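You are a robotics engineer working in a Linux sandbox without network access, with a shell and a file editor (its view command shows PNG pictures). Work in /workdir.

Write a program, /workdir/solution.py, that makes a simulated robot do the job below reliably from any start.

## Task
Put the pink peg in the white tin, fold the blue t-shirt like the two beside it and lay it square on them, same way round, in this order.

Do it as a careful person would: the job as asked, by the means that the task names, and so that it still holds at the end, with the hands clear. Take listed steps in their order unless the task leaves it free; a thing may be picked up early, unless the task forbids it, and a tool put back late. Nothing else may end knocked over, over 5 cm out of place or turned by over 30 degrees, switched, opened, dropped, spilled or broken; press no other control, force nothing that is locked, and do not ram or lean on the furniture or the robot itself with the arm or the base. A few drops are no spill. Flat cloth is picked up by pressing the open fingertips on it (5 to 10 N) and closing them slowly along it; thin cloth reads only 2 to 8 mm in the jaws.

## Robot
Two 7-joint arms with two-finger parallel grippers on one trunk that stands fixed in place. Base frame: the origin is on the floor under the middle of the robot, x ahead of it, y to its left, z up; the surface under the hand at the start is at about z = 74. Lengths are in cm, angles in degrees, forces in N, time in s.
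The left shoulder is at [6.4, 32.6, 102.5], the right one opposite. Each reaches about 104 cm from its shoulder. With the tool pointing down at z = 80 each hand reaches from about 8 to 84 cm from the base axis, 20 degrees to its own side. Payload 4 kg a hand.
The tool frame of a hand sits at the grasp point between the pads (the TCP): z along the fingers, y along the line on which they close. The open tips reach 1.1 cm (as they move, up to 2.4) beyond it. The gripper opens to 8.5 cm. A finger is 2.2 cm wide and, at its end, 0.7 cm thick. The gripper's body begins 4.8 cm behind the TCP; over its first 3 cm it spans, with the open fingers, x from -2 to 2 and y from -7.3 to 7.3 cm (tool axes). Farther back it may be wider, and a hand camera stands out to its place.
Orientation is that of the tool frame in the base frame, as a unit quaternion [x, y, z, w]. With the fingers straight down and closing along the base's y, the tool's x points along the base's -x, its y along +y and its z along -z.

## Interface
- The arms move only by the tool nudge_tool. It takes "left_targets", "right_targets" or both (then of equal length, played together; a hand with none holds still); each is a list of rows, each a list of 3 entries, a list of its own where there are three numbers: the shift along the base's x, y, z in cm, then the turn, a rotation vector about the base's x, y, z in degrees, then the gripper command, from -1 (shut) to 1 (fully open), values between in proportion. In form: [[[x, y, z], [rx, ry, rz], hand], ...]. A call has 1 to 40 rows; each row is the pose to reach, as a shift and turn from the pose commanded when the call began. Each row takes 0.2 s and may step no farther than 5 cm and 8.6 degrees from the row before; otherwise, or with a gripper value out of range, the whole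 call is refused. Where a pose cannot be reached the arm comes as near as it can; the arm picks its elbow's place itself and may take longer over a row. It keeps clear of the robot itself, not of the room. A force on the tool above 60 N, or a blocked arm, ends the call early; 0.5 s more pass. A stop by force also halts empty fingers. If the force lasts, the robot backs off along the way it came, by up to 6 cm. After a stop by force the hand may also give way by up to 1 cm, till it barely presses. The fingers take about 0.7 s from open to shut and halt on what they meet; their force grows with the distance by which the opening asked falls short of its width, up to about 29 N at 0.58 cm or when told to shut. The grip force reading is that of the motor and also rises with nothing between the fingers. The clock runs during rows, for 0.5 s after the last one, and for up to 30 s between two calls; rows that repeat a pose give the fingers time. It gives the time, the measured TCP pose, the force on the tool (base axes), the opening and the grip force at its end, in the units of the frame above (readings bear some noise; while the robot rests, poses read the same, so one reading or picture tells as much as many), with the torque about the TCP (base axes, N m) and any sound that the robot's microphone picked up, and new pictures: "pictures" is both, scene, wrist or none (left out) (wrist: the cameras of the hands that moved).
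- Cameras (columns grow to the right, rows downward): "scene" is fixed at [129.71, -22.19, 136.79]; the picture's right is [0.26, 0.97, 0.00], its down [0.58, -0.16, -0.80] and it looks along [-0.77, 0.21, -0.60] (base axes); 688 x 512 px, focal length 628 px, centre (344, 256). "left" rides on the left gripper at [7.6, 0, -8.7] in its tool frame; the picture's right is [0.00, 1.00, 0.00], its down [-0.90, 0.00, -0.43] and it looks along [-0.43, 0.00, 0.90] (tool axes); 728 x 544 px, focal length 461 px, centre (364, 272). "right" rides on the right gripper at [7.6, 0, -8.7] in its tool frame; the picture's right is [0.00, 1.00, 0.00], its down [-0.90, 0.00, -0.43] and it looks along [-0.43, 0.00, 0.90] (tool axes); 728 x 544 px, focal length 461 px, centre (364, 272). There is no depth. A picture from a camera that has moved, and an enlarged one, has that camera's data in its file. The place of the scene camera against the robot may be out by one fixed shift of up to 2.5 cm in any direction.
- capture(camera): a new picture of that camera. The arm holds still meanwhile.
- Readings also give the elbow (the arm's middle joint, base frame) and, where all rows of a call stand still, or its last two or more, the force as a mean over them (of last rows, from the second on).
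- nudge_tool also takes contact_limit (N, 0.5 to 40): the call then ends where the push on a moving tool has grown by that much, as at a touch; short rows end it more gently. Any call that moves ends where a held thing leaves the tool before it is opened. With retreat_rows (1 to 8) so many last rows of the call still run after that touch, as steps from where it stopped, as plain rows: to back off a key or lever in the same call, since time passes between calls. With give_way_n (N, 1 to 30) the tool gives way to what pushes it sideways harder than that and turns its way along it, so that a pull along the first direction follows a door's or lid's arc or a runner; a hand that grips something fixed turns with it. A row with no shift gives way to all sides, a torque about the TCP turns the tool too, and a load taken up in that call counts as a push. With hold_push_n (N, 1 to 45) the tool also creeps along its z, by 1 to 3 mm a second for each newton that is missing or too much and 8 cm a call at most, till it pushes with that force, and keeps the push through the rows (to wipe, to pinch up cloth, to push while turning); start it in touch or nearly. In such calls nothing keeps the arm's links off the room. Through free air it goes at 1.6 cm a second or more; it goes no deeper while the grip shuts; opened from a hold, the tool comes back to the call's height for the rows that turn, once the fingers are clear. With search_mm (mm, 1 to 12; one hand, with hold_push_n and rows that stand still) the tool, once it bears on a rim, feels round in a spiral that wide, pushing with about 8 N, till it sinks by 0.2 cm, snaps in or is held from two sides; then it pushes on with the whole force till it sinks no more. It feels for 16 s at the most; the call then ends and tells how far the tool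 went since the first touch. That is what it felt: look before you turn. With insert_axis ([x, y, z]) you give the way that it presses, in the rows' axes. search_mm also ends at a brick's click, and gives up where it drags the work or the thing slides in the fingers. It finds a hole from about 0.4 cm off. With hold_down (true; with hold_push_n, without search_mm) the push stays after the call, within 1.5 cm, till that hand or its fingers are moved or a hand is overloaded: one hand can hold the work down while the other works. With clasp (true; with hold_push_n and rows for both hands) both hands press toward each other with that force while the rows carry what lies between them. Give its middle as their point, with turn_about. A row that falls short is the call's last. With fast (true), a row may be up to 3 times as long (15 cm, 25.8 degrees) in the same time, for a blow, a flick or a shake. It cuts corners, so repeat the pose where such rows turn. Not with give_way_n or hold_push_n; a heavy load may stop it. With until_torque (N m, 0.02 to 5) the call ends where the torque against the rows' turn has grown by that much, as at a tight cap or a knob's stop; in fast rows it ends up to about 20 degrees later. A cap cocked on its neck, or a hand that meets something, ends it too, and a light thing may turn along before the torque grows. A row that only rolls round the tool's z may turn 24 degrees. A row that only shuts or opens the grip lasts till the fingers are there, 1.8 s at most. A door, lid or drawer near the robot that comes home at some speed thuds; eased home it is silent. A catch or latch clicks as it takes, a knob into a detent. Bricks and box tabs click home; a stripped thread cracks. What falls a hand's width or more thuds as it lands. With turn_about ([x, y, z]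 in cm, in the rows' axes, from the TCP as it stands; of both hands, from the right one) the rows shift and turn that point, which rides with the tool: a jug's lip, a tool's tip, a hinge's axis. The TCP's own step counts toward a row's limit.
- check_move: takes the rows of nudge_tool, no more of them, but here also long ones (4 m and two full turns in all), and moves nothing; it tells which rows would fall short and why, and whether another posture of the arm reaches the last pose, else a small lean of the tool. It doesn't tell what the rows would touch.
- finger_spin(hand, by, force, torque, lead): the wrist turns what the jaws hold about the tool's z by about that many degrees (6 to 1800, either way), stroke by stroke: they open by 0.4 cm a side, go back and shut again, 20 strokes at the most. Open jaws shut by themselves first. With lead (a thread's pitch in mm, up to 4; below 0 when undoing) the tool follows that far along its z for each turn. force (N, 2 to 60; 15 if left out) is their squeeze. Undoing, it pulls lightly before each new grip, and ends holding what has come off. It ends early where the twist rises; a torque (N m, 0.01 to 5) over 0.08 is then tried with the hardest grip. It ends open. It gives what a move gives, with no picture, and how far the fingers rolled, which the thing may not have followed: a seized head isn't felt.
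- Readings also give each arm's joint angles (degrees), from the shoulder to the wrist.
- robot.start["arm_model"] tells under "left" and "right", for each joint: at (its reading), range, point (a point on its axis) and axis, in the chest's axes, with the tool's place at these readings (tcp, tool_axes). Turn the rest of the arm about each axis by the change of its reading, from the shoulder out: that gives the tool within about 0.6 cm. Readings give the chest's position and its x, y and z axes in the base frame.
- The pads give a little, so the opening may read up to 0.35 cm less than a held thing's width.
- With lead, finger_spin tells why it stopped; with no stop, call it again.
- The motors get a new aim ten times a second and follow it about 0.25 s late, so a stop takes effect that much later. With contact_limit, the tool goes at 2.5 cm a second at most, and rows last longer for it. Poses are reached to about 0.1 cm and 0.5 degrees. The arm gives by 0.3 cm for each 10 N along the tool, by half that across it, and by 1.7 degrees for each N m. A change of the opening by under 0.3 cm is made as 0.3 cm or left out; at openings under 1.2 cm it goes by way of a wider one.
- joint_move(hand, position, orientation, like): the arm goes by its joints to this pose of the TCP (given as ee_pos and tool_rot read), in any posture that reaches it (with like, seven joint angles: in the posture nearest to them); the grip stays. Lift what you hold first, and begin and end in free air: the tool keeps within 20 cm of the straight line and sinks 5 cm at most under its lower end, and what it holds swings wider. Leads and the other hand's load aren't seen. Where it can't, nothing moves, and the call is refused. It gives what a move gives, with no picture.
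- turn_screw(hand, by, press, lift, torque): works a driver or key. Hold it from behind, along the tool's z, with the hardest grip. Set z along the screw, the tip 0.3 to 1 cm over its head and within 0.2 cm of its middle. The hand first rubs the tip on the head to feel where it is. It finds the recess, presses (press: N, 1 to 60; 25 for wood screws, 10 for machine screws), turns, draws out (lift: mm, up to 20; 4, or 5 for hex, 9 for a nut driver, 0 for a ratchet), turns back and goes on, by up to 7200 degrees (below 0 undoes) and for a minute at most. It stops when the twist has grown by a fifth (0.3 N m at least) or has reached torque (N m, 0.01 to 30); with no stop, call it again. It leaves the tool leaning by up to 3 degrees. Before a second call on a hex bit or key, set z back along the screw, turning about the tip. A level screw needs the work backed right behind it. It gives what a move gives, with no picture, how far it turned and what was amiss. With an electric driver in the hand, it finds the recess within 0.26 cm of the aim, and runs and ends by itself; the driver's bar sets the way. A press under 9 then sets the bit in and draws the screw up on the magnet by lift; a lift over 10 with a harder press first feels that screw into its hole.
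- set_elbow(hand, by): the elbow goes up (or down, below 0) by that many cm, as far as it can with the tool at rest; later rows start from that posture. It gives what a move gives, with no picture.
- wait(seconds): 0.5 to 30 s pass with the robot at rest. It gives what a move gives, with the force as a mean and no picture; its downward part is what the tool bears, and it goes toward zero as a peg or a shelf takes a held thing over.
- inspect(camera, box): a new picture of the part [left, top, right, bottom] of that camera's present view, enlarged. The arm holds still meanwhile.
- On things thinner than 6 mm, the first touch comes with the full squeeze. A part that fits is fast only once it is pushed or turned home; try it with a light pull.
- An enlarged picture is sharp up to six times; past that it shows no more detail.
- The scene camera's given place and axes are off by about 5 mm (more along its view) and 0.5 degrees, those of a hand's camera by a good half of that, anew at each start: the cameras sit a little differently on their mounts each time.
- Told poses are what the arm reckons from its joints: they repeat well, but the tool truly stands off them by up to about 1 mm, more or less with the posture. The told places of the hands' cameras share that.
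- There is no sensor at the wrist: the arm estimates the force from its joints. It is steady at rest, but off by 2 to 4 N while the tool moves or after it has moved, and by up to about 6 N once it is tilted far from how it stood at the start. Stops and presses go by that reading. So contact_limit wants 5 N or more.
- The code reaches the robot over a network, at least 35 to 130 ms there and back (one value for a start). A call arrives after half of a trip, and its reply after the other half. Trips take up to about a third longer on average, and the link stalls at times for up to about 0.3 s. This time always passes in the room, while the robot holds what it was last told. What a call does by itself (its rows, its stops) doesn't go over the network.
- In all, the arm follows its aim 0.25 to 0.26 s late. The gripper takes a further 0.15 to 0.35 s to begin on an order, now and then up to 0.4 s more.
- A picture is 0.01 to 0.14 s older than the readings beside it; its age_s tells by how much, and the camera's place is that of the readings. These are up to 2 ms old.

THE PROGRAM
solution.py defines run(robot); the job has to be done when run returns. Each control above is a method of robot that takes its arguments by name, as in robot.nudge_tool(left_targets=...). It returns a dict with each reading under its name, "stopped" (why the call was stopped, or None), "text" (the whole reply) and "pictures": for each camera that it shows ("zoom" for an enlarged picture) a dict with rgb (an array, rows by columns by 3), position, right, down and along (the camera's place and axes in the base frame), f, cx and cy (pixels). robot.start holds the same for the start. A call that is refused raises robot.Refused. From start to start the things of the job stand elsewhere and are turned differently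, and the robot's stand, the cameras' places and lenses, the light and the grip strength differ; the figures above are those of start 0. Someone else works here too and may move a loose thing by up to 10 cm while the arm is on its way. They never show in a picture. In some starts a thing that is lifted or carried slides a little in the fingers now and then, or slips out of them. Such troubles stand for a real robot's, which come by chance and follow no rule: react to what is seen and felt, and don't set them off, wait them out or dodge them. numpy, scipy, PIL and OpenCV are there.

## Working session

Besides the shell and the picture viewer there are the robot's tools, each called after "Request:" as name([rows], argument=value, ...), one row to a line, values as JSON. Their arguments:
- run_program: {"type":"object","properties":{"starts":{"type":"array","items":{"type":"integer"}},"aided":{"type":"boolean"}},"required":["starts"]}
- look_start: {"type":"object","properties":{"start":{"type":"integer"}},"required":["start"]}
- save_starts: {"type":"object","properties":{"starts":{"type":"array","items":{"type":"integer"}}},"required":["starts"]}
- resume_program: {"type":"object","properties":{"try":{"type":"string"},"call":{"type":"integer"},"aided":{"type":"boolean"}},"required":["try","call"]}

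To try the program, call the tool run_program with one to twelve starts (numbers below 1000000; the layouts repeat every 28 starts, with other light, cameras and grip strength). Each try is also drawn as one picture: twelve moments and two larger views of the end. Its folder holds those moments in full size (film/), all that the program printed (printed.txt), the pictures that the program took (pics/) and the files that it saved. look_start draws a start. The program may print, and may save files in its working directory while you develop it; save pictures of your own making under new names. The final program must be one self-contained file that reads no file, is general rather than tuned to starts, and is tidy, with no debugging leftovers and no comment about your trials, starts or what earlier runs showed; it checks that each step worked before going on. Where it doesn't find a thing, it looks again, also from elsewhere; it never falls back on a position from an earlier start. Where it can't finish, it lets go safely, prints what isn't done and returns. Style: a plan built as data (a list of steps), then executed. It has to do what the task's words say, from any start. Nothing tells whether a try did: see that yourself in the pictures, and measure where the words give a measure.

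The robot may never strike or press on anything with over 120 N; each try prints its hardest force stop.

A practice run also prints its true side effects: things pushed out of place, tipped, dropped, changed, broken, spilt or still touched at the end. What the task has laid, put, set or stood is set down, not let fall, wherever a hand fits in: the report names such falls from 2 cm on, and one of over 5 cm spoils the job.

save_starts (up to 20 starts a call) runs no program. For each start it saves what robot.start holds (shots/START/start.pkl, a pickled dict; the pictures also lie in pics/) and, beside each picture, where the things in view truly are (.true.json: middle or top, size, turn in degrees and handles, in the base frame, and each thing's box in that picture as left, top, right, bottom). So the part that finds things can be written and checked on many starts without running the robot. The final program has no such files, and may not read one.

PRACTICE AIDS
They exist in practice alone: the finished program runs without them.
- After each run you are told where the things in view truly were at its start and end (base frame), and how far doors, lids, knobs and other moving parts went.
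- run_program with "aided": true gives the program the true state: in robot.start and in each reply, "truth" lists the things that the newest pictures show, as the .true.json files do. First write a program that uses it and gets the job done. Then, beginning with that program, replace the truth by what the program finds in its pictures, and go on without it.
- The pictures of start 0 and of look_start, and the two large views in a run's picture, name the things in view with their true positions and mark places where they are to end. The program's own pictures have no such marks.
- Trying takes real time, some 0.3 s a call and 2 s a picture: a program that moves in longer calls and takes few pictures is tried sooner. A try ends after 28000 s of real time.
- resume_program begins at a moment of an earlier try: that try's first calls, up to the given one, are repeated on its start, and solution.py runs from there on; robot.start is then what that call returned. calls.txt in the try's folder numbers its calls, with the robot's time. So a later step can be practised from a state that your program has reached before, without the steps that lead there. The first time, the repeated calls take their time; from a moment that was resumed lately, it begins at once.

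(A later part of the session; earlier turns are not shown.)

```bash
cd /workdir && ls && wc -l src/*.py dev/*.py && cat src/p1_base.py
```

```text
dev
pics
runs
shots
solution.py
src
start0
view
  423 src/p1_base.py
  146 src/p2_peg.py
  233 src/p3_cloth.py
   24 dev/chk1.py
   30 dev/col.py
   92 dev/common.py
   23 dev/e1.py
   26 dev/e2.py
   35 dev/e3.py
   92 dev/e4.py
   30 dev/hooks.py
   25 dev/kin.py
   88 dev/lib0.py
   10 dev/montage.py
   16 dev/sm.py
   27 dev/st.py
   11 dev/t1.py
   14 dev/t2.py
    8 dev/tab.py
   19 dev/v.py
   16 dev/z.py
 1388 total
"""Puts the pink peg in the white tin, folds the blue t-shirt and lays it on the pile.

Lengths are in cm and angles in degrees, in the robot's base frame. A heading is an
angle about the vertical, from x toward y. A lean is a horizontal vector: its length
is the tool's tilt, its direction the way the fingers point.
"""
from collections import namedtuple

import cv2
import numpy as np
from scipy.spatial.transform import Rotation

HANDS = ('left', 'right')
SIDE = {'left': 1, 'right': -1}
SHOULDER = {'left': np.array([6.4, 32.6, 102.5]), 'right': np.array([6.4, -32.6, 102.5])}
UPPER_ARM, FOREARM = 42.1, 31.4
WRIST_TO_TIP = 33.25
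TCP_TO_TIP = 2.3
TIP_TO_CAMERA = np.array([7.6, 0.0, -11.0])
CAMERA_PITCH = 25.5
OPEN = 8.5
HOME_POSTURE = [-18, 16, -30, 82, 11, 70, -13]

TABLE = 74.0
OVERHEAD = 56.0
RIGHT_HAND_LIMIT = 10.0
PEG_LENGTH, PEG_HEIGHT = 7.4, 1.5
TIN_SIZE, TIN_HEIGHT, TIN_FLOOR = (13.0, 9.0), 3.0, 0.4
PILE_HEIGHT = 4.2


class Setback(Exception):
    """A step did not work out."""


# ---------------------------------------------------------------- geometry

Pose = namedtuple('Pose', 'tip axes opening', defaults=(None,))
Box = namedtuple('Box', 'centre heading length width')
Corner = namedtuple('Corner', 'point before after')


def unit(heading):
    return np.array([np.cos(np.radians(heading)), np.sin(np.radians(heading))])


def heading_of(vector):
    return float(np.degrees(np.arctan2(vector[1], vector[0])))


def wrap(angle, period=360.0, about=0.0):
    """The equivalent of an angle that lies nearest to `about`."""
    return (angle - about + period / 2) % period - period / 2 + about


def distance(a, b):
    return float(np.linalg.norm(np.asarray(a) - b))


def above(xy, height):
    return np.array([xy[0], xy[1], TABLE + height])


def tool_axes(heading, lean=(0.0, 0.0)):
    """Fingers down, the camera toward `heading`, the jaws closing across it."""
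    tilt = Rotation.from_rotvec([lean[1], -lean[0], 0.0], degrees=True)
    return (tilt * Rotation.from_euler('xz', [180.0, heading], degrees=True)).as_matrix()


def reach(hand, tip, heading, lean=(0.0, 0.0), opening=None, level=False):
    """The pose at `tip` with the least extra lean that the arm needs to get there.

    With `level`, a lean that keeps both fingertips at one height is preferred.
    """
    steps = np.arange(-70.0, 70.1, 1.0)
    ahead, across = (grid.ravel() for grid in np.meshgrid(steps, steps))
    leans = lean + np.outer(ahead, unit(heading)) + np.outer(across, unit(heading + 90))
    tilt = np.radians(np.linalg.norm(leans, axis=1))
    fingers = np.c_[np.radians(leans) * np.sinc(tilt / np.pi)[:, None], -np.cos(tilt)]
    wrist = tip - WRIST_TO_TIP * fingers - SHOULDER[hand]
    span = np.linalg.norm(wrist, axis=1)
    droop = np.arccos(np.clip((span ** 2 + FOREARM ** 2 - UPPER_ARM ** 2) / (2 * span * FOREARM), -1, 1))
    slope = np.arcsin(wrist[:, 2] / span) - droop
    outward = wrist[:, :2] / np.linalg.norm(wrist[:, :2], axis=1)[:, None]
    forearm = np.c_[outward * np.cos(slope)[:, None], np.sin(slope)]
    bend = np.degrees(np.arccos(np.clip((forearm * fingers).sum(axis=1), -1, 1)))
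    excess = (np.maximum(span - (71.0 if level else 70.0), 0) + np.maximum(27.0 - span, 0)
              + np.maximum(bend - 108.0, 0) / 4)
    cost = np.hypot(ahead, across * (3.0 if level else 1.0)) + 100 * excess
    return Pose(np.asarray(tip, float), tool_axes(heading, leans[np.argmin(cost)]), opening)


def upright_margin(hand, xy):
    """How far within the reach of an upright tool a point on the table lies."""
    return 70.0 - distance(above(xy, WRIST_TO_TIP), SHOULDER[hand])


class Frame:
    """Axes on the table: u runs along `heading`, v to the right of it."""

    def __init__(self, origin, heading):
        self.origin, self.heading = np.asarray(origin, float), heading
        self.axes = np.array([unit(heading), unit(heading - 90)])

    def xy(self, u, v):
        return self.origin + np.array([u, v]) @ self.axes

    def uv(self, points):
        return ((np.asarray(points) - self.origin) @ self.axes.T).T


def bounding_box(points):
    """The smallest rectangle round the points, its heading along its longer side."""
    centre, (a, b), angle = cv2.minAreaRect(np.asarray(points, np.float32))
    return Box(np.array(centre), wrap(angle + (0 if a >= b else 90), 180), max(a, b), min(a, b))


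def fit_line(u, v):
    """Slope and offset of the line that most of the points follow."""
    if len(u) < 10:
        raise Setback('an edge of the t-shirt is not where it should be')
    keep = np.ones(len(u), bool)
    for _ in range(4):
        line = np.polyfit(u[keep], v[keep], 1)
        error = np.abs(v - np.polyval(line, u))
        keep = error <= max(0.2, 2 * np.median(error))
    return line


# ---------------------------------------------------------------- pictures

class View:
    """A picture from a hand camera, sorted by colour."""

    def __init__(self, picture, offset, opening):
        self.axes = np.array([picture['right'], picture['down'], picture['along']], float)
        self.position = picture['position'] + offset @ self.axes[:2]
        self.focal, self.middle = picture['f'], np.array([picture['cx'], picture['cy']])
        self.seen = self._clear_of_fingers(picture['rgb'].shape[:2], opening)

        tone = np.log(cv2.GaussianBlur(picture['rgb'].astype(np.float32), (0, 0), 0.9) + 4)
        red, blue = tone[..., 0] - tone[..., 1], tone[..., 2] - tone[..., 1]
        green = -(red + blue) / 2
        greenish = self.seen & (red < -0.02) & (blue < 0) & (blue > -0.4)
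        table_green = np.median(green[greenish]) if greenish.any() else 0.17
        plain = (np.abs(red) < 0.4) & (np.abs(blue) < 0.35)
        self.colours = {
            'blue': (blue - red > 0.4) & (blue > 0.16) & (red < 0),
            'pink': (red > 0.22) & (blue > 0.04),
            'red': (red > 0.4) & (blue < 0.04) & (blue > -0.4),
            'table': plain & (green > table_green - 0.075) & (red < 0.03),
            'white': plain & (green < table_green - 0.075),
        }

    @staticmethod
    def _clear_of_fingers(shape, opening):
        rows, columns = np.indices(shape)
        aside, below = np.abs(columns - shape[1] / 2), rows - shape[0] / 2 - 32 - 0.36 * opening ** 2
        inner = 20.0 * opening - 24 + 0.5 * np.maximum(below - 85, 0)
        outer = 20.0 * opening + 50 + 0.9 * below + 1.5 * np.maximum(below - 110, 0)
        return ~((below > 0) & (aside > inner) & (aside < outer))

    def on_plane(self, pixels, height):
        rays = np.c_[(pixels - self.middle) / self.focal, np.ones(len(pixels))] @ self.axes
        return self.position[:2] + rays[:, :2] * ((TABLE + height - self.position[2]) / rays[:, 2:])

    def shows(self, colour, points, height=0.0):
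        """For each point, whether the picture shows that colour there."""
        local = (np.c_[points, np.full(len(points), TABLE + height)] - self.position) @ self.axes.T
        column, row = np.rint(self.middle + self.focal * local[:, :2] / local[:, 2:]).astype(int).T
        inside = (row >= 0) & (row < self.seen.shape[0]) & (column >= 0) & (column < self.seen.shape[1])
        return inside & (self.colours[colour] & self.seen)[row * inside, column * inside]

    def middle_of(self, colour):
        """The middle of all that shows in a colour, whole or not; None if there is little of it."""
        mask = cv2.erode((self.colours[colour] & self.seen).astype(np.uint8), np.ones((5, 5)))
        return self.on_plane(np.c_[columns, rows], 1.0).mean(axis=0) if len(rows) > 60 else None

    def patches(self, colour, height, speck=3, join=3):
        """Outlines (anticlockwise) of the patches of a colour that are wholly in view, largest first."""
        mask = (self.colours[colour] & self.seen).astype(np.uint8)
        mask = cv2.morphologyEx(mask, cv2.MORPH_OPEN, np.ones((speck, speck)))
        mask = cv2.morphologyEx(mask, cv2.MORPH_CLOSE, np.ones((join, join)))
        inner = cv2.erode(self.seen.astype(np.uint8), np.ones((3, 3)), borderValue=0)
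        contours = cv2.findContours(mask, cv2.RETR_EXTERNAL, cv2.CHAIN_APPROX_NONE)[0]
        whole = [c[:, 0] for c in contours if len(c) > 20 and inner[c[:, 0, 1], c[:, 0, 0]].mean() > 0.98]
        return sorted((self.on_plane(c, height) for c in whole), key=area, reverse=True)


def area(outline):
    return cv2.contourArea(outline.astype(np.float32))


def centroid(outline):
    moments = cv2.moments(outline.astype(np.float32))
    return np.array([moments['m10'], moments['m01']]) / moments['m00']


def find_peg(view):
    for outline in view.patches('pink', 0.8 * PEG_HEIGHT, join=7):
        box = bounding_box(outline)
        if 3.0 < box.length < 1.4 * PEG_LENGTH and 0.8 < box.width < 4.0 and area(outline) > 3:
            return box
    return None


def peg_centroid(view):
    peg = find_peg(view)
    outlines = view.patches('pink', 0.8 * PEG_HEIGHT, join=7)
    return peg and min((centroid(cv2.convexHull(outline.astype(np.float32))) for outline in outlines),
                       key=lambda middle: distance(middle, peg.centre))


def find_tin(view):
    for outline in view.patches('white', TIN_HEIGHT, speck=9, join=5):
        box = bounding_box(outline)
        if (np.abs(np.subtract(box[2:], TIN_SIZE)) < 1.8).all() and area(outline) > 0.7 * box.length * box.width:
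            return box
    return None


def find_pile(view):
    """The top shirt of the pile, its heading toward the collar: the print lies nearer the fold."""
    for outline in view.patches('red', PILE_HEIGHT - 0.4):
        box = bounding_box(outline)
        if 17 < box.length < 30 and 14 < box.width < 24 and area(outline) > 0.8 * box.length * box.width:
            frame = Frame(box.centre, box.heading)
            spots = np.array([frame.xy(u, v) for u in np.arange(-9, 9.1, 0.5) for v in np.arange(-3, 3.1, 0.5)])
            printed = spots[~view.shows('red', spots, PILE_HEIGHT)]
            backward = len(printed) > 0 and frame.uv(printed)[0].mean() > 0
            return box._replace(heading=wrap(box.heading + 180 * backward))
    return None


def find_shirt(view):
    """The outline of the blue t-shirt."""
    outlines = view.patches('blue', 0.4, join=5)
    return outlines[0] if outlines and area(outlines[0]) > 150 else None


def corners_of(outline):
    """The corners of an outline and the turn at each of them, positive where it bulges."""
    corners = cv2.approxPolyDP(outline.astype(np.float32), 0.6, True)[:, 0].astype(float)
    edges = np.roll(corners, -1, axis=0) - corners
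    headings = np.array([heading_of(edge) for edge in edges])
    return corners, wrap(headings - np.roll(headings, 1))


def sharp_corner(outline, corner):
    """Where the straight edges on both sides of a corner meet, and their headings away from it."""
    outline = np.roll(outline, -np.argmin(np.linalg.norm(outline - corner, axis=1)), axis=0)
    edges = []
    for points in (outline[::-1], outline):
        away = np.linalg.norm(points - corner, axis=1)
        points = points[np.argmax(away > 1.2):max(np.argmax(away > 5.0), 3)]
        middle = points.mean(axis=0)
        direction = np.linalg.svd(points - middle)[2][0]
        edges.append((middle, direction * np.sign(direction @ (middle - corner))))
    (a, before), (b, after) = edges
    point = a + before * np.linalg.lstsq(np.c_[before, -after], b - a, rcond=None)[0][0]
    return Corner(point if distance(point, corner) < 1.2 else corner, heading_of(before), heading_of(after))


def free_side(outline):
    """The hem corner and the sleeve tip of a side of the shirt that lies free, or None.

    Going anticlockwise, such a side shows the hem corner, the side seam, the hollow of the
    armpit, and the two corners of the cuff, of which the second is the sleeve tip.
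    """
    corners, turns = corners_of(outline)
    count, found = len(corners), []
    sharp = [i for i in range(count) if turns[i] > 42]
    for n, first in enumerate(sharp):
        hem, tip = sharp[n - 1], sharp[(n + 1) % len(sharp)]
        between = [(hem + k) % count for k in range(1, (first - hem) % count)]
        if not between:
            continue
        cuff = distance(corners[first], corners[tip])
        seam = max(distance(corners[hem], corners[i]) for i in between)
        if 4 < cuff < 13 and 12 < seam < 30 and turns[between].sum() < -35:
            found.append((abs(cuff - 10) + abs(turns[hem] - 90) / 10 - seam / 5, hem, tip))
    if not found:
        return None
    _, hem, tip = min(found)
    return sharp_corner(outline, corners[hem]), sharp_corner(outline, corners[tip])


def find_table_edge(view):
    """The x of the table's near edge."""
    xs = np.arange(15.0, 60.0, 0.5)
    edges = []
    for y in view.position[1] + np.arange(-14.0, 14.1, 2.0):
        green = view.shows('table', np.c_[xs, np.full(len(xs), y)])
        runs = np.convolve(green, np.ones(4), 'valid') == 4
        if runs.any():
            edges.append(xs[np.argmax(runs)])
    return float(np.percentile(edges, 25)) if len(edges) > 4 else None


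def find_free_spot(view):
    """The most open place on the table that lies well within the reach of both hands."""
    xs, ys = np.arange(20, 80, 0.5), np.arange(-40, 40, 0.5)
    spots = np.stack(np.meshgrid(xs, ys, indexing='ij'), axis=-1).reshape(-1, 2)
    free = (view.shows('table', spots) | view.shows('pink', spots)).reshape(len(xs), len(ys))
    free = cv2.medianBlur(np.pad(free, 1).astype(np.uint8), 3)
    room = 0.5 * cv2.distanceTransform(free, cv2.DIST_L2, 5)[1:-1, 1:-1].ravel()
    usable = [i for i in np.flatnonzero((room > 4.5) & (spots[:, 1] < RIGHT_HAND_LIMIT - 2))
              if min(upright_margin(hand, spots[i]) for hand in HANDS) > 0.5]
    if not usable:
        return None
    return spots[max(usable, key=lambda i: min(room[i], 7.5) - 0.03 * abs(spots[i, 1] + 4))]


# ---------------------------------------------------------------- arms

class Arms:
    """Moves the fingertips of both hands and takes their pictures."""

    def __init__(self, robot):
        self.robot, self.reading = robot, robot.start
        self.opening = {hand: min(self.width(hand), OPEN) for hand in HANDS}
        self.camera_offset = {}

    def width(self, hand):
        return self.reading[f'{hand}_gripper_width']

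    def pose(self, hand):
        axes = Rotation.from_quat(self.reading[f'{hand}_tool_rot']).as_matrix()
        return Pose(self.reading[f'{hand}_ee_pos'] + TCP_TO_TIP * axes[:, 2], axes, self.opening[hand])

    def shifted(self, hand, shift, opening=None):
        now = self.pose(hand)
        return Pose(now.tip + shift, now.axes, opening)

    def move(self, waypoints, step=4.5, rest=0, may_stop=False, **options):
        """Goes through the waypoints, each a pose by hand, both hands in step.

        Returns whether the move was stopped early, which is a setback unless `may_stop`.
        """
        start = {hand: self.pose(hand) for hand in waypoints[0]}
        rows = [start]
        for waypoint in waypoints:
            rows += self._rows_between(rows[-1], waypoint, step)
        rows += rows[-1:] * rest
        for first in range(0, len(rows) - 1, 40):
            batch = rows[first + 1:first + 41]
            targets = {f'{hand}_targets': [self._row(rows[first][hand], row[hand]) for row in batch]
                       for hand in start}
            self.reading = self.robot.nudge_tool(**targets, **options)
            self.opening.update({hand: batch[-1][hand].opening for hand in start})
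            if self.reading['stopped']:
                if may_stop:
                    return True
                raise Setback(self.reading['stopped'])
        return False

    @staticmethod
    def _rows_between(source, goal, step):
        turns = {hand: Rotation.from_matrix(goal[hand].axes @ source[hand].axes.T).as_rotvec() for hand in source}
        count = max(max(distance(goal[hand].tip, source[hand].tip) / step,
                        np.degrees(np.linalg.norm(turns[hand])) / 8.0) for hand in source)

        def partway(hand, share):
            a, b = source[hand], goal[hand]
            return Pose(a.tip + share * (b.tip - a.tip),
                        Rotation.from_rotvec(share * turns[hand]).as_matrix() @ a.axes,
                        a.opening if b.opening is None else a.opening + share * (b.opening - a.opening))

        return [{hand: partway(hand, share) for hand in source} for share in np.linspace(0, 1, int(count) + 2)[1:]]

    @staticmethod
    def _row(source, goal):
        shift = goal.tip - source.tip - TCP_TO_TIP * (goal.axes - source.axes)[:, 2]
        turn = Rotation.from_matrix(goal.axes @ source.axes.T).as_rotvec(degrees=True)
        return [shift.tolist(), turn.tolist(), float(np.clip(2 * goal.opening / OPEN - 1, -1, 1))]

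    def grip(self, hands, opening, **options):
        self.move([{hand: self.shifted(hand, 0, opening) for hand in hands}], **options)

    def rise(self, hands, by, **options):
        self.move([{hand: self.shifted(hand, np.array([0, 0, by])) for hand in hands}], **options)

    def lower_to_touch(self, hand, goal):
        """Goes down to the goal and tells whether something was met on the way."""
        return self.move([{hand: goal}], step=1.0, may_stop=True, contact_limit=6)

    def go_home(self, hand):
        """Swings the arm round, by its joints, to work with the camera on the far side."""
        orientation = Rotation.from_matrix(tool_axes(0, (20, 0))).as_quat().tolist()
        self.reading = self.robot.joint_move(hand=hand, position=[52, 30 * SIDE[hand], 112],
                                             orientation=orientation, like=HOME_POSTURE)

    @staticmethod
    def parked(hand):
        return Pose(above((48, 34 * SIDE[hand]), 26), tool_axes(0, (15, 0)))

    def travel(self, goals, **options):
        """Takes hands through free air to their goals; a hand without one stands aside."""
        self.move([{hand: goals.get(hand, self.parked(hand)) for hand in HANDS}], **options)

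    def picture(self, hand):
        picture = self.robot.capture(camera=hand)['pictures'][hand]
        return View(picture, self.camera_offset.get(hand, np.zeros(2)), self.width(hand))

    def look(self, hand, xy, heading=0.0, height=OVERHEAD, opening=OPEN):
        """Looks straight down on a point of the table."""
        axes = tool_axes(heading, CAMERA_PITCH * unit(heading))
        self.travel({hand: Pose(above(xy, height) - axes @ TIP_TO_CAMERA, axes, opening)}, rest=2)
        return self.picture(hand)

    def calibrate(self, hand, finder, xy):
        """Measures a camera's offset: a thing seems to shift when the hand turns above it."""
        self.camera_offset.pop(hand, None)
        views = [self.look(hand, xy, heading) for heading in (40 * SIDE[hand], -50 * SIDE[hand])]
        first, second = (finder(view) for view in views)
        if first is not None and second is not None:
            change = (views[0].axes - views[1].axes)[:2, :2].T
            offset = np.linalg.solve(change, second - first)
            if np.linalg.norm(offset) < 1.6:
                self.camera_offset[hand] = offset
```

```bash
cd /workdir && cat src/p2_peg.py src/p3_cloth.py
```

```text
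# ---------------------------------------------------------------- the peg

TABLE_VIEWS = [(52, 28), (46, -6), (62, -28), (64, 8), (42, 38), (42, -32), (66, 38)]


class Job:
    """The arms, and what has been found out about the things on the table."""

    def __init__(self, robot):
        self.arms = Arms(robot)
        self.view = self.peg = self.tin = self.pile = self.table_edge = None

    def look_at(self, xy):
        """Looks down on a point with the hand of that side."""
        self.view = self.arms.look('left' if xy[1] > 2 else 'right', within_sight(xy))
        return self.view

    def locate(self, name, finder, near, colour=None):
        """Finds a thing: where it is expected, where some of its colour shows, then all over the table."""
        for xy in [near] + sorted(TABLE_VIEWS, key=lambda xy: distance(xy, near)):
            found = finder(self.look_at(xy))
            glimpse = None if found is not None or colour is None else self.view.middle_of(colour)
            if glimpse is not None:
                found = finder(self.look_at(glimpse - (9, 0)))
            if found is not None:
                return found
        raise Setback(f'{name} was not found')

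    def locate_peg(self, near):
        self.peg = self.locate('the pink peg', find_peg, near, 'pink')

    def locate_tin(self, near):
        self.tin = self.locate('the white tin', find_tin, near)

    def locate_pile(self, near):
        self.pile = self.locate('the pile', find_pile, near, 'red')

    def locate_shirt(self, near):
        return self.locate('the blue t-shirt', find_shirt, near, 'blue')


def within_sight(xy):
    return np.clip(xy, (41, -42), (68, 44))


def get_ready(job):
    for hand in HANDS:
        job.arms.go_home(hand)


def survey(job):
    job.locate_tin((60, -28))
    job.table_edge = job.locate("the table's edge", find_table_edge, (46, -6))
    job.locate_peg((52, 28))


def pick_peg(job, hand):
    """Takes the peg by its sides and returns the fingertips' height above its underside."""
    arms = job.arms
    if hand not in arms.camera_offset:
        arms.calibrate(hand, peg_centroid, within_sight(job.peg.centre))
    for _ in range(4):
        heading = wrap(job.peg.heading, 180, heading_of(job.peg.centre - SHOULDER[hand][:2]) / 2)
        arms.travel({hand: reach(hand, above(job.peg.centre, 10), heading, opening=OPEN, level=True)}, rest=1)
        view = arms.picture(hand)
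        expected, peg = job.peg, find_peg(view)
        if peg is None:
            job.locate_peg(expected.centre)
        else:
            job.peg = peg
            if distance(peg.centre, expected.centre) < 2.5 and abs(wrap(peg.heading - heading, 180)) < 15:
                break
        if hand == 'right' and not peg_within_reach(job):
            raise Setback('the peg is out of reach of the right hand')
    else:
        raise Setback('the peg is not where it was seen')

    frame = Frame(peg.centre, wrap(peg.heading, 180, heading))

    def cloth_share(along):
        jaws = [frame.xy(along + u, v) for u in np.linspace(-1.4, 1.4, 8) for v in (-2.8, -2.2, -1.6, 1.6, 2.2, 2.8)]
        return view.shows('blue', np.array(jaws), 0.4).mean()

    slack = max(peg.length / 2 - 1.2, 0)
    along = min(np.linspace(-slack, slack, 11), key=lambda a: cloth_share(a) + 0.02 * abs(a))
    clearance = 0.9 if cloth_share(along) > 0.2 else 0.35

    def pose(height):
        return reach(hand, above(frame.xy(along, 0), height), frame.heading, opening=4.4, level=True)

    arms.move([{hand: pose(6)}], rest=1)
    if arms.lower_to_touch(hand, pose(clearance)):
        arms.rise([hand], clearance + 0.2)
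    arms.grip([hand], 0)
    if not 0.7 < arms.width(hand) < 3.0:
        raise Setback('the fingers did not close on the peg')
    arms.move([{hand: pose(8)._replace(opening=0)}], step=3)
    return clearance


def set_peg_down(job, hand, xy, heading, height):
    arms = job.arms
    arms.move([{hand: reach(hand, above(xy, 8), heading, level=True)}])
    arms.move([{hand: reach(hand, above(xy, height + 3.5), heading, level=True)}], rest=1)
    arms.lower_to_touch(hand, reach(hand, above(xy, height), heading, level=True))
    arms.grip([hand], arms.width(hand) + 1.5)
    arms.rise([hand], 10)
    job.locate_peg(xy)


def peg_within_reach(job):
    return job.peg.centre[1] < RIGHT_HAND_LIMIT and upright_margin('right', job.peg.centre) > -8


def pass_peg(job):
    """The left hand sets the peg down where the right hand, on the tin's side, can take it."""
    if peg_within_reach(job):
        return
    spot = job.locate('a free place on the table', find_free_spot, (46, -6))
    height = pick_peg(job, 'left')
    set_peg_down(job, 'left', spot, -15, height)
    if not peg_within_reach(job):
        raise Setback('the peg did not arrive within reach of the right hand')


def peg_in_tin(job):
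    u, v = Frame(job.tin.centre, job.tin.heading).uv(job.peg.centre)
    return abs(u) < job.tin.length / 2 - 1.5 and abs(v) < job.tin.width / 2 - 1.2


def put_peg_in_tin(job):
    arms = job.arms
    height = pick_peg(job, 'right')
    for camera_height in (26, 40, OVERHEAD):
        tin = find_tin(arms.look('right', job.tin.centre - (6, 0), height=camera_height, opening=0))
        if tin is not None:
            job.tin = tin
            break
    else:
        raise Setback('the white tin was not found')
    set_peg_down(job, 'right', tin.centre, wrap(tin.heading, 180, 75), height + TIN_FLOOR)
    job.tin = find_tin(job.view) or job.tin
    if not peg_in_tin(job):
        raise Setback('the peg is not in the tin')


# ---------------------------------------------------------------- the t-shirt

K = dict(c=2.8, d=0.85, DU=31.3, dv=8.0, vt=28.0, extra=1.5, turn1=1.0, sweep1=0.0,
         c2=1.8, d2=1.2, lean2=25, end2=0.0, sweep2=4.5, hs2=1.9, hh2=1.3, open2=3.0, arc2=0.9,
         w3=4.0, in3=1.6, side3=1.6, end3=0.0, sweep3=4.0, h3=2.8, arc3=0.8, lean3=20,
         w4=6.0, in4=2.3, side4=2.0)

Grip = namedtuple('Grip', 'xy heading lean', defaults=((0.0, 0.0),))

SHIRT_LENGTH = 43.3
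LAY_HEADING = 100.0
JAW = 3.5


def unmoved(view, outline, xy):
    """Whether a close look shows the cloth round a point as its outline has it."""
    spots = xy + np.array([(a, b) for a in np.arange(-5, 5.1, 0.5) for b in np.arange(-5, 5.1, 0.5)])
    depth = np.array([cv2.pointPolygonTest(outline.astype(np.float32), tuple(spot), True) for spot in spots])
    bare = view.shows('table', spots[depth > 1.2], 0.4).sum()
    covered = view.shows('blue', spots[depth < -2.5], 0.4).sum()
    return bare + covered < 15


def pinch(job, outline, grips, opening=JAW, least=0.12, thickness=0.3):
    """Presses the open fingertips on the cloth and closes them along it."""
    arms = job.arms
    poses = {hand: reach(hand, above(grip.xy, thickness), grip.heading, grip.lean, opening, level=True)
             for hand, grip in grips.items()}

    def raised(height):
        lifted = {}
        for hand, pose in poses.items():
            slant = pose.axes[:2, 2]
            lifted[hand] = pose._replace(tip=pose.tip + np.r_[1.1 * slant, height + 1.1 * np.linalg.norm(slant)])
        return lifted

    arms.travel(raised(9), rest=1)
    if not all(unmoved(arms.picture(hand), outline, grip.xy) for hand, grip in grips.items()):
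        raise Setback('the t-shirt is not where it was seen')
    arms.move([raised(3), raised(0.3)])
    arms.grip(grips, opening, rest=2, hold_push_n=7)
    arms.grip(grips, 0, hold_push_n=7)
    if min(arms.width(hand) for hand in grips) < least:
        raise Setback('a pinch took too little cloth')


def release(job, opening, sweep=(0.0, 0.0)):
    """Opens both hands, strokes the pinched edge out flat along `sweep`, and lifts them clear."""
    arms = job.arms
    arms.grip(HANDS, opening)
    arms.move([{hand: arms.shifted(hand, np.r_[sweep, height]) for hand in HANDS} for height in (0, 2.5)], step=1.5)
    arms.rise(HANDS, 7)


def spread_and_fold_first_side(job):
    """Hangs the shirt out by one side, lays it face down toward the robot and folds that side in."""
    arms = job.arms
    job.locate_pile((48, -28))
    outline = job.locate_shirt((50, 10))
    side = free_side(outline)
    if side is None:
        raise Setback('no side of the t-shirt lies free')
    hem, sleeve = side
    grips = {'right': Grip(hem.point + 1.3 * (unit(hem.before) + unit(hem.after)), hem.after)}
    xy = sleeve.point + K['c'] * unit(sleeve.after) + K['d'] * unit(sleeve.before)
    heading = heading_of(xy - SHOULDER['left'][:2]) - 10
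    grips['left'] = Grip(xy, heading, 10 * unit(heading))
    pinch(job, outline, grips)

    pile = Frame(job.pile.centre, job.pile.heading)
    pile_side = max(pile.xy(u * job.pile.length, v * job.pile.width)[1] for u in (-0.5, 0.5) for v in (-0.5, 0.5))
    middle = np.array([max(51.0, job.table_edge + 15.5), max(8.0, pile_side + 10.5 + SHIRT_LENGTH / 2)])
    frame = Frame(middle - SHIRT_LENGTH / 2 * unit(LAY_HEADING), LAY_HEADING)
    forward = unit(LAY_HEADING - 90)
    span, lead = K['DU'], K['dv']
    final = {'left': 25 + K['turn1'] * (heading + LAY_HEADING + 61 - sleeve.after - 25), 'right': 45 + K['turn1'] * 55}

    def hands(hem_v, hem_height, sleeve_v, sleeve_height, lean=0.0, turned=0.0, slack=0.0):
        places = {'right': above(frame.xy(1.3 + slack, hem_v), hem_height),
                  'left': above(frame.xy(1.3 + span - slack, sleeve_v), sleeve_height)}
        start = {'left': 25.0, 'right': 45.0}
        return {hand: reach(hand, places[hand], start[hand] + turned * (final[hand] - start[hand]), lean * forward)
                for hand in HANDS}

    def hanging(v, height, lean, slack=0.0):
        return hands(v, height, v, height + lead, lean, slack=slack)

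    far = K['vt']
    halfway = (grips['left'].xy + frame.xy(1.3 + span, far - 4)) / 2
    arms.move([{'left': arms.shifted('left', np.array([-1, 2, 10])), 'right': arms.shifted('right', np.array([0, 0, 6]))}])
    arms.move([{'left': reach('left', above(halfway, 28), 0, (30, 0)),
                'right': reach('right', above(halfway - 30 * unit(40), 22), 15, 15 * unit(15))},
               hanging(far - 3, 42.5, 42, 0.3), hanging(far, 42, 45, 0.3)], rest=3)
    edge = -13.0
    arms.move([hanging(far, 37.5, 45, 0.3), hanging(far - 9, 30, 40, 0.2), hanging(edge + 4, 5, 8),
               hands(edge, 1.5, edge - lead, 3)], step=3.5)
    folding = []
    for angle in np.radians(np.arange(30, 181, 30)):
        share = (1 - np.cos(angle)) / 2
        folding.append(hands(edge + 7.1 * share, 1.2 + 3.2 * np.sin(angle),
                             edge - lead + (7.1 + 2 * lead + K['extra']) * share, 1.2 + (3.5 + lead) * np.sin(angle),
                             turned=angle / np.pi))
    arms.move(folding, step=3.5)
    release(job, 4.0, K['sweep1'] * forward)
    job.frame = frame


def fold_second_side(job):
    arms, frame = job.arms, job.frame
    outline = job.locate_shirt(frame.xy(SHIRT_LENGTH / 2, -7))
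    u, v = frame.uv(outline)
    near = (v < -5) & (u > 3) & (u < 36)
    slope, offset = fit_line(u[near], v[near])
    frame = Frame(frame.xy(0, offset), frame.heading - np.degrees(np.arctan(slope)))
    u, v = frame.uv(outline)
    hem = sharp_corner(outline, outline[np.argmax(v - u)])
    sleeve = sharp_corner(outline, outline[np.argmax(v + 0.15 * u)])
    top = u.max()
    collar = v[u > top - 1.2]
    log('M1 hem', frame.uv(hem.point).round(1), 'tip', frame.uv(sleeve.point).round(1), 'top', round(top, 1), 'collar',
        round(collar.min(), 1), round(collar.max(), 1), 'line', round(frame.heading, 1), round(offset, 1))
    width = 18.6
    points = {'right': hem.point + 1.3 * (unit(hem.before) + unit(hem.after)),
              'left': sleeve.point + K['c2'] * unit(sleeve.after) + K['d2'] * unit(sleeve.before)}
    back = -unit(frame.heading - 90)
    headings = {'left': frame.heading - 180 + 10, 'right': frame.heading}
    pinch(job, outline, {hand: Grip(points[hand], headings[hand]) for hand in HANDS})

    start = {hand: frame.uv(points[hand]) for hand in HANDS}
    flat = {'right': start['right'],
            'left': np.array([top - 11.0 + 0.48 * K['c2'] - 0.87 * K['d2'], start['right'][1] + 10.9 - 0.87 * K['c2'] - 0.48 * K['d2']])}
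    landing = {'left': K['hs2'], 'right': K['hh2']}
    folding = []
    for angle in np.radians([25, 50, 75, 100, 125, 150, 180]):
        share, stretch = (1 - np.cos(angle)) / 2, min(1.0, angle / np.radians(75))
        waypoint = {}
        for hand in HANDS:
            point = start[hand] + stretch * (flat[hand] - start[hand])
            radius = flat[hand][1] - 1.5 - width
            end = width - radius - (K['end2'] if hand == 'left' else 0)
            tip = above(frame.xy(point[0], point[1] + share * (end - point[1])),
                        0.5 + share * (landing[hand] - 0.5) + K['arc2'] * radius * np.sin(angle))
            waypoint[hand] = reach(hand, tip, headings[hand] - (10 * share if hand == 'left' else 0), -K['lean2'] * share * back)
        folding.append(waypoint)
    arms.rise(HANDS, 1.0)
    arms.move(folding, step=3.5)
    release(job, K['open2'], K['sweep2'] * back)
    job.frame = Frame(frame.xy(0, width / 2), frame.heading)


def measure_strip(job, first, last):
    """Looks at the shirt and returns its outline, a frame along its middle and its width."""
    frame = job.frame
    outline = job.locate_shirt(frame.xy((first + last) / 2, -6))
    u, v = frame.uv(outline)
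    body = (u > first) & (u < last)
    near, far = (fit_line(u[body & side], v[body & side]) for side in (v < 0, v > 0))
    slope, offset = (near + far) / 2
    frame = Frame(frame.xy(0, offset), frame.heading - np.degrees(np.arctan(slope)))
    log('M width', np.polyval(far - near, [first, last]).round(1), 'head', round(frame.heading, 1))
    return outline, frame, np.polyval(far - near, [first, last])


def fold_in_half(job):
    arms = job.arms
    outline, frame, widths = measure_strip(job, 4, 36)
    u, v = frame.uv(outline)
    hem, top = np.median(u[(u < 10) & (np.abs(v) < 7)]), u.max()
    start = {}
    for hand in HANDS:
        across = SIDE[hand] * (widths[1] / 2 - K['side3'])
        start[hand] = np.array([u[np.abs(v - across) < 0.5].max() - K['in3'], across])
    log('M2 hem', round(hem, 1), 'top', round(top, 1), start)
    heading = frame.heading - 90
    headings = {'left': heading, 'right': heading + 8}
    leans = {'left': np.zeros(2), 'right': 24 * unit(headings['right'])}
    pinch(job, outline, {hand: Grip(frame.xy(*start[hand]), headings[hand], leans[hand]) for hand in HANDS}, K['w3'])
    along = unit(frame.heading)
    folding = []
    for angle in np.radians(np.arange(20, 181, 20)):
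        share, waypoint = (1 - np.cos(angle)) / 2, {}
        for hand in HANDS:
            end = hem + (top - start[hand][0]) + 0.5 + K['end3']
            radius = (start[hand][0] - end) / 2
            tip = above(frame.xy(start[hand][0] - 2 * radius * share, start[hand][1]),
                        0.5 + share * (K['h3'] - 0.5) + K['arc3'] * radius * np.sin(angle))
            waypoint[hand] = reach(hand, tip, headings[hand], leans[hand] + K['lean3'] * share * along)
        folding.append(waypoint)
    arms.rise(HANDS, 1.0)
    arms.move(folding, step=3.5)
    release(job, 3.0, -K['sweep3'] * along)
    job.frame = Frame(frame.xy(hem, 0), frame.heading)


def lay_on_pile(job):
    arms = job.arms
    job.locate_pile(job.pile.centre - (3, 0))
    outline, frame, widths = measure_strip(job, 4, 17)
    u, v = frame.uv(outline)
    start = {}
    for hand in HANDS:
        across = SIDE[hand] * (widths[0] / 2 - K['side4'])
        start[hand] = np.array([u[np.abs(v - across) < 0.5].min() + K['in4'], across])
    log('M3', u.min().round(1), u.max().round(1), start)
    headings = {'left': frame.heading - 135, 'right': frame.heading - 45}
    tilts = {'left': 10, 'right': 25}
    pinch(job, outline, {hand: Grip(frame.xy(*start[hand]), headings[hand], tilts[hand] * unit(headings[hand]))
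                         for hand in HANDS}, K['w4'], thickness=0.6)
    held = (start['left'] + start['right']) / 2
    half_span, hang = (start['left'][1] - start['right'][1]) / 2 - 0.3, u.max() - held[0]
    source, goal = frame.heading - 180, job.pile.heading
    pile = Frame(job.pile.centre, goal)

    def hands(middle, height, share):
        heading, waypoint = source + share * (goal - source), {}
        leans = {'left': 15 * unit(heading - 90), 'right': (25 - 10 * share) * unit(heading + 110)}
        for hand in HANDS:
            tip = above(middle + SIDE[hand] * half_span * unit(heading + 90), height)
            waypoint[hand] = reach(hand, tip, headings[hand] + 0.6 * (heading - source), leans[hand])
        return waypoint

    def drawn(by):
        return frame.xy(held[0] + by, held[1])

    end = hang - (u.max() - u.min()) / 2 + 0.3
    arms.move([hands(drawn(4), 10, 0), hands(drawn(12), 24, 0), hands((drawn(12) + pile.xy(-8, 0)) / 2, 30, 0.5),
               hands(pile.xy(-9, 0), 29, 1)], step=3, rest=2)
    arms.move([hands(pile.xy(-9, 0), PILE_HEIGHT + hang - 0.5, 1), hands(pile.xy(-4, 0), PILE_HEIGHT + hang - 4, 1),
               hands(pile.xy(end - 3, 0), PILE_HEIGHT + 4.3, 1), hands(pile.xy(end, 0), PILE_HEIGHT + 1.3, 1)], step=2.5)
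    release(job, 4.5)
    job.look_at(job.pile.centre)
```

```bash
cd /workdir && cat dev/hooks.py dev/t2.py dev/sm.py dev/st.py dev/v.py dev/kin.py dev/tab.py
```

```text
# ================================================================ dev hooks
import os, pickle, traceback
def log(*a):
    with open('log.txt','a') as f: print(*a,file=f)
def startno(): return int(os.getcwd().split('start')[-1].split('_')[0])
TRUTH={}; TAG=['']; COUNT=[0]
class Spy:
    def __init__(s,r): s.r=r; s.start=r.start; s.Refused=r.Refused; s.n=0; s.note(r.start); s.L=r.start
    def note(s,d):
        for t in d.get('truth',[]): TRUTH[t['name']]=t
    def rep(s,k,L):
        s.n+=1; s.note(L); s.L=L
        log(f"{s.n} {k} t={L['t']:.1f}",*[f"|{h[0]} {np.round(L[h+'_ee_pos'],1).tolist()} Fz={L[h+'_contact_force'][2]} w={L[h+'_gripper_width']} j={np.round(L[h+'_joint angles']).astype(int).tolist()}".replace(', ',',') for h in HANDS],'STOP '+L['stopped'] if L['stopped'] else '', 'SHORT '+' '.join(x for x in L['text'].split('\n') if 'short' in x or 'reach' in x)[:200] if 'short' in L['text'] or 'reach' in L['text'] else '')
        return L
    def nudge_tool(s,**k): return s.rep('mv',s.r.nudge_tool(**k))
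    def joint_move(s,**k): return s.rep('jm',s.r.joint_move(**k))
    def wait(s,**k): return s.rep('wait',s.r.wait(**k))
    def capture(s,camera):
        d=s.r.capture(camera=camera); s.n+=1; s.note(d); P=d['pictures'][camera]; P['w']=s.L[camera+'_gripper_width']
        name=f'{s.n:03d}_{TAG[0]}_{camera}.pkl'; pickle.dump(P,open(name,'wb')); log(s.n,'shot',name)
        t=TRUTH.get('blue t-shirt')
        if t and TAG[0][:1]=='c': log('   truth',{k:t[k] for k in('top_z','corners','own_corners','neck')})
        return d
def traced(f):
    def g(*a,**k):
        r=f(*a,**k); log('   ',f.__name__,np.round(np.r_[r.centre,r[1:]],2).tolist() if isinstance(r,Box) else (np.round(r,2).tolist() if isinstance(r,np.ndarray) and r.size<5 else type(r).__name__)); return r
    return g
for _n in('find_peg','find_tin','find_pile','find_free_spot'): globals()[_n]=traced(globals()[_n])
VAR=[{},
 dict(extra=0,sweep2=0,sweep3=0),
 dict(extra=3,c=1.8,d=1.2,dv=8.7,DU=30.6,sweep2=4.5,hs2=1.4,hh2=1.0,h3=2.2),
 dict(turn1=0,vt=31,end2=2,lean2=0,lean3=0,w3=3.5,in3=2.4),
 dict(DU=32.7,dv=8.5,c2=2.8,d2=1.0,arc2=1.0,end2=1.5,w3=4.5,arc3=0.95),
 dict(DU=30,dv=6.5,sweep1=2,sweep2=7,open2=4.5,sweep3=6),
]
def run(robot):
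    job=Job(Spy(robot)); K.update(VAR[startno()//28%len(VAR)]); log(K)
    for n,f in enumerate((get_ready,survey,pass_peg,put_peg_in_tin,spread_and_fold_first_side,fold_second_side,fold_in_half,lay_on_pile)):
        TAG[0]=f.__name__[:6] if n<4 else f'c{n-3}'; log('==',f.__name__)
        try: f(job)
        except Setback as e: log('SETBACK',e); print('SETBACK',f.__name__,e); break
    log('offsets',job.arms.camera_offset)
import sys,glob,re
# compact summary of a run's logs
for R in sorted(glob.glob(f'/workdir/runs/{sys.argv[1]}_start*'),key=lambda r:int(r.split('start')[1])):
    L=open(R+'/log.txt').read().split('\n'); print('#',R.split('start')[1]); st=''; pw=(9,9); tz=None
    for l in L:
        if l.startswith('=='): st=l[3:]
        w=[float(x) for x in re.findall(r' w=([\d.]+)',l)]
        if len(w)==2:
            if max(w)<1.5 and min(pw)>1.5: print('   pinch',st[:12],w)
            pw=w
        if 'truth' in l and 'top_z' in l:
            z=re.search(r"top_z': ([\d.]+)",l).group(1)
            if (st,z)!=tz and (tz is None or tz[0]!=st or st.startswith('lay')): print('   top_z',st[:12],z)
            tz=(st,z)
        if l.startswith('M') or 'SETBACK' in l: print('  ',re.sub(r'array|np.float64','',l)[:170])
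        if 'STOP' in l or 'SHORT' in l: print('  ',l.split()[0],st[:12],l[max(l.find('STOP'),l.find('SHORT')):][:130])
import sys,glob,pickle; sys.path.insert(0,'/workdir/dev')
from lib0 import *
# st.py run [stages] : zoomed ortho of the overhead shot that starts each stage
run=sys.argv[1]; stages=(sys.argv[2] if len(sys.argv)>2 else '2345'); only=sys.argv[3:]
rows=[]
for R in sorted(glob.glob(f'/workdir/runs/{run}_start*'),key=lambda r:int(r.split('start')[1])):
    if only and R.split('start')[1] not in only: continue
    row=[]; ok=False
    for st in stages:
        fs=sorted(glob.glob(R+f'/*_c{min(int(st),4)}_*.pkl')); Ps=[pickle.load(open(f,'rb')) for f in fs]
        Ps=[P for P in Ps if P['position'][2]>112]
        if st=='4': Ps=Ps[1:2]
        elif st=='5': Ps=Ps[-1:] if len(Ps)>2 else []
        else: Ps=Ps[:1]
        hx,hy={'2':(21,25),'3':(21,25),'4':(21,16),'5':(21,16)}[st]; res=.11
        if not Ps: row.append(np.zeros((int(2*hx/res),int(2*hy/res),3),np.uint8)); continue
        P=Ps[0]; z={'2':74.4,'3':74.6,'4':75,'5':79}[st]; ok=True
        o=ortho(P,z).astype(int); m=(o[...,2]>o[...,0]*1.5+5)&(o[...,2]>o[...,1]*1.2)
        m=cv2.morphologyEx(m.astype(np.uint8),cv2.MORPH_OPEN,np.ones((7,7)))
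        r,c=np.nonzero(m); cx,cy=(round(30+(r.min()+r.max())/16),round(-50+(c.min()+c.max())/16)) if len(r) else (60,0)
        kw=dict(x=(cx-hx,cx+hx),y=(cy-hy,cy+hy),res=res)
        im=ortho(P,z,**kw); im=np.clip(im*(190/np.percentile(im,90)),0,255).astype(np.uint8)[::-1,::-1].copy()
        cv2.putText(im,R.split('start')[-1],(5,20),0,.6,(0,0,0),2); row.append(im[:int(2*hx/res),:int(2*hy/res)])
    if ok: rows.append(np.hstack(row))
n=max(1,1750//rows[0].shape[1])
while len(rows)%n: rows.append(np.zeros_like(rows[0]))
cv2.imwrite('/workdir/view/a.png',np.vstack([np.hstack(rows[i:i+n]) for i in range(0,len(rows),n)])[...,::-1])
import sys,pickle,numpy as np,cv2
sys.path.insert(0,'/workdir/dev')
from lib0 import *
# usage: v.py out cols scale files...   (prefix o: for ortho)
out,cols,sc=sys.argv[1],int(sys.argv[2]),float(sys.argv[3])
ims=[]
for f in sys.argv[4:]:
    o=f.startswith('o:'); f=f[2:] if o else f
    if f.endswith('.pkl'): P=pickle.load(open(f,'rb'))
    else:
        P={'rgb':cv2.imread(f)[...,::-1].copy()}
        if o: P.update({k:np.array(v) for k,v in json.load(open(f[:-3]+'json')).items()})
    im=grid(ortho(P)) if o else P['rgb'].copy()
    cv2.putText(im,f.split('/')[-1][:-4],(5,im.shape[0]-8),0,.7,(255,255,255),2)
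    ims.append(cv2.resize(im,None,fx=sc,fy=sc,interpolation=cv2.INTER_AREA if sc<1 else cv2.INTER_CUBIC))
H=max(i.shape[0] for i in ims);W=max(i.shape[1] for i in ims)
ims=[np.pad(i,((0,H-i.shape[0]),(0,W-i.shape[1]),(0,0))) for i in ims]
while len(ims)%cols: ims.append(np.zeros_like(ims[0]))
cv2.imwrite('/workdir/view/'+out+'.png',np.vstack([np.hstack(ims[i:i+cols]) for i in range(0,len(ims),cols)])[...,::-1])
import sys; sys.path.insert(0,'/workdir/dev')
from lib0 import *
from scipy.optimize import least_squares
D=pickle.load(open('/workdir/shots/14/start.pkl','rb'))
CH=np.array(D['chest position'])
def fk(h,q,full=False):
    m=D['arm_model'][h]; R=np.eye(3); t=np.zeros(3); pts=[]
    for i in range(7):
        p=np.array(m['point'][i]); pts.append(R@p+t+CH)
        Ri=rv(np.array(m['axis'][i])*(q[i]-m['at'][i]))
        t=t+R@(p-Ri@p); R=R@Ri
    out=R@np.array(m['tcp'])+t+CH, R@np.array(m['tool_axes']).T
    return out+(pts,) if full else out
def ik(h,p,R,q0,wq=0.003):
    rg=np.array(D['arm_model'][h]['range']); q0=np.clip(q0,rg[:,0]+1,rg[:,1]-1)
    def f(q):
        a,b=fk(h,q)
        return np.r_[a-p,30*Rot.from_matrix(b@R.T).as_rotvec(),wq*(q-q0)]
    s=least_squares(f,q0,bounds=(rg[:,0],rg[:,1]))
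    return s.x,np.linalg.norm(s.fun[:6])
Q0={'left':np.array([0,30,-30,70,15,80,-40.]),'right':np.array([0,30,-30,70,15,80,-40.])}
if __name__=='__main__':
    for h,s in(('left',1),('right',-1)):
        for p,t in (([58,12*s,116],25),([58,12*s,122],30),([58,0,126],35),([55,30*s,110],15),([80,0,122],60),([80,0,122],80),([84,0,76.4],25),([42,0,76.4],0)):
            q,e=ik(h,np.array(p),tool(180,t,0),Q0[h]); print(h,p,t,np.round(q),round(e,2),np.round(fk(h,q,True)[2][3]))
import json,pickle
for s in range(32):
    T={}
    for c in ('scene','left','right'):
        for t in json.load(open(f'shots/{s}/pics/000_{c}.true.json'))['things']: T[t['name']]=t
    b=T['blue t-shirt'];r=T['folded red t-shirt'];y=T['folded yellow t-shirt'];p=T['pink peg'];w=T.get('white tin',{'centre':[0,0],'yaw':0,'foot_top_z':[0]})
    d=pickle.load(open(f'shots/{s}/start.pkl','rb'))
    print(s,'B',b['centre'][:2],'nk',b['neck'][:2],'R',r['centre'],r['yaw'],'Y',y['centre'][:2],y['yaw'],'P',p['centre'][:2],p['yaw'],'T',w['centre'][:2],w['yaw'],w['foot_top_z'][0], [round(a) for a in d['left_joint angles'][:3]],[round(a) for a in d['right_joint angles'][:3]])
```

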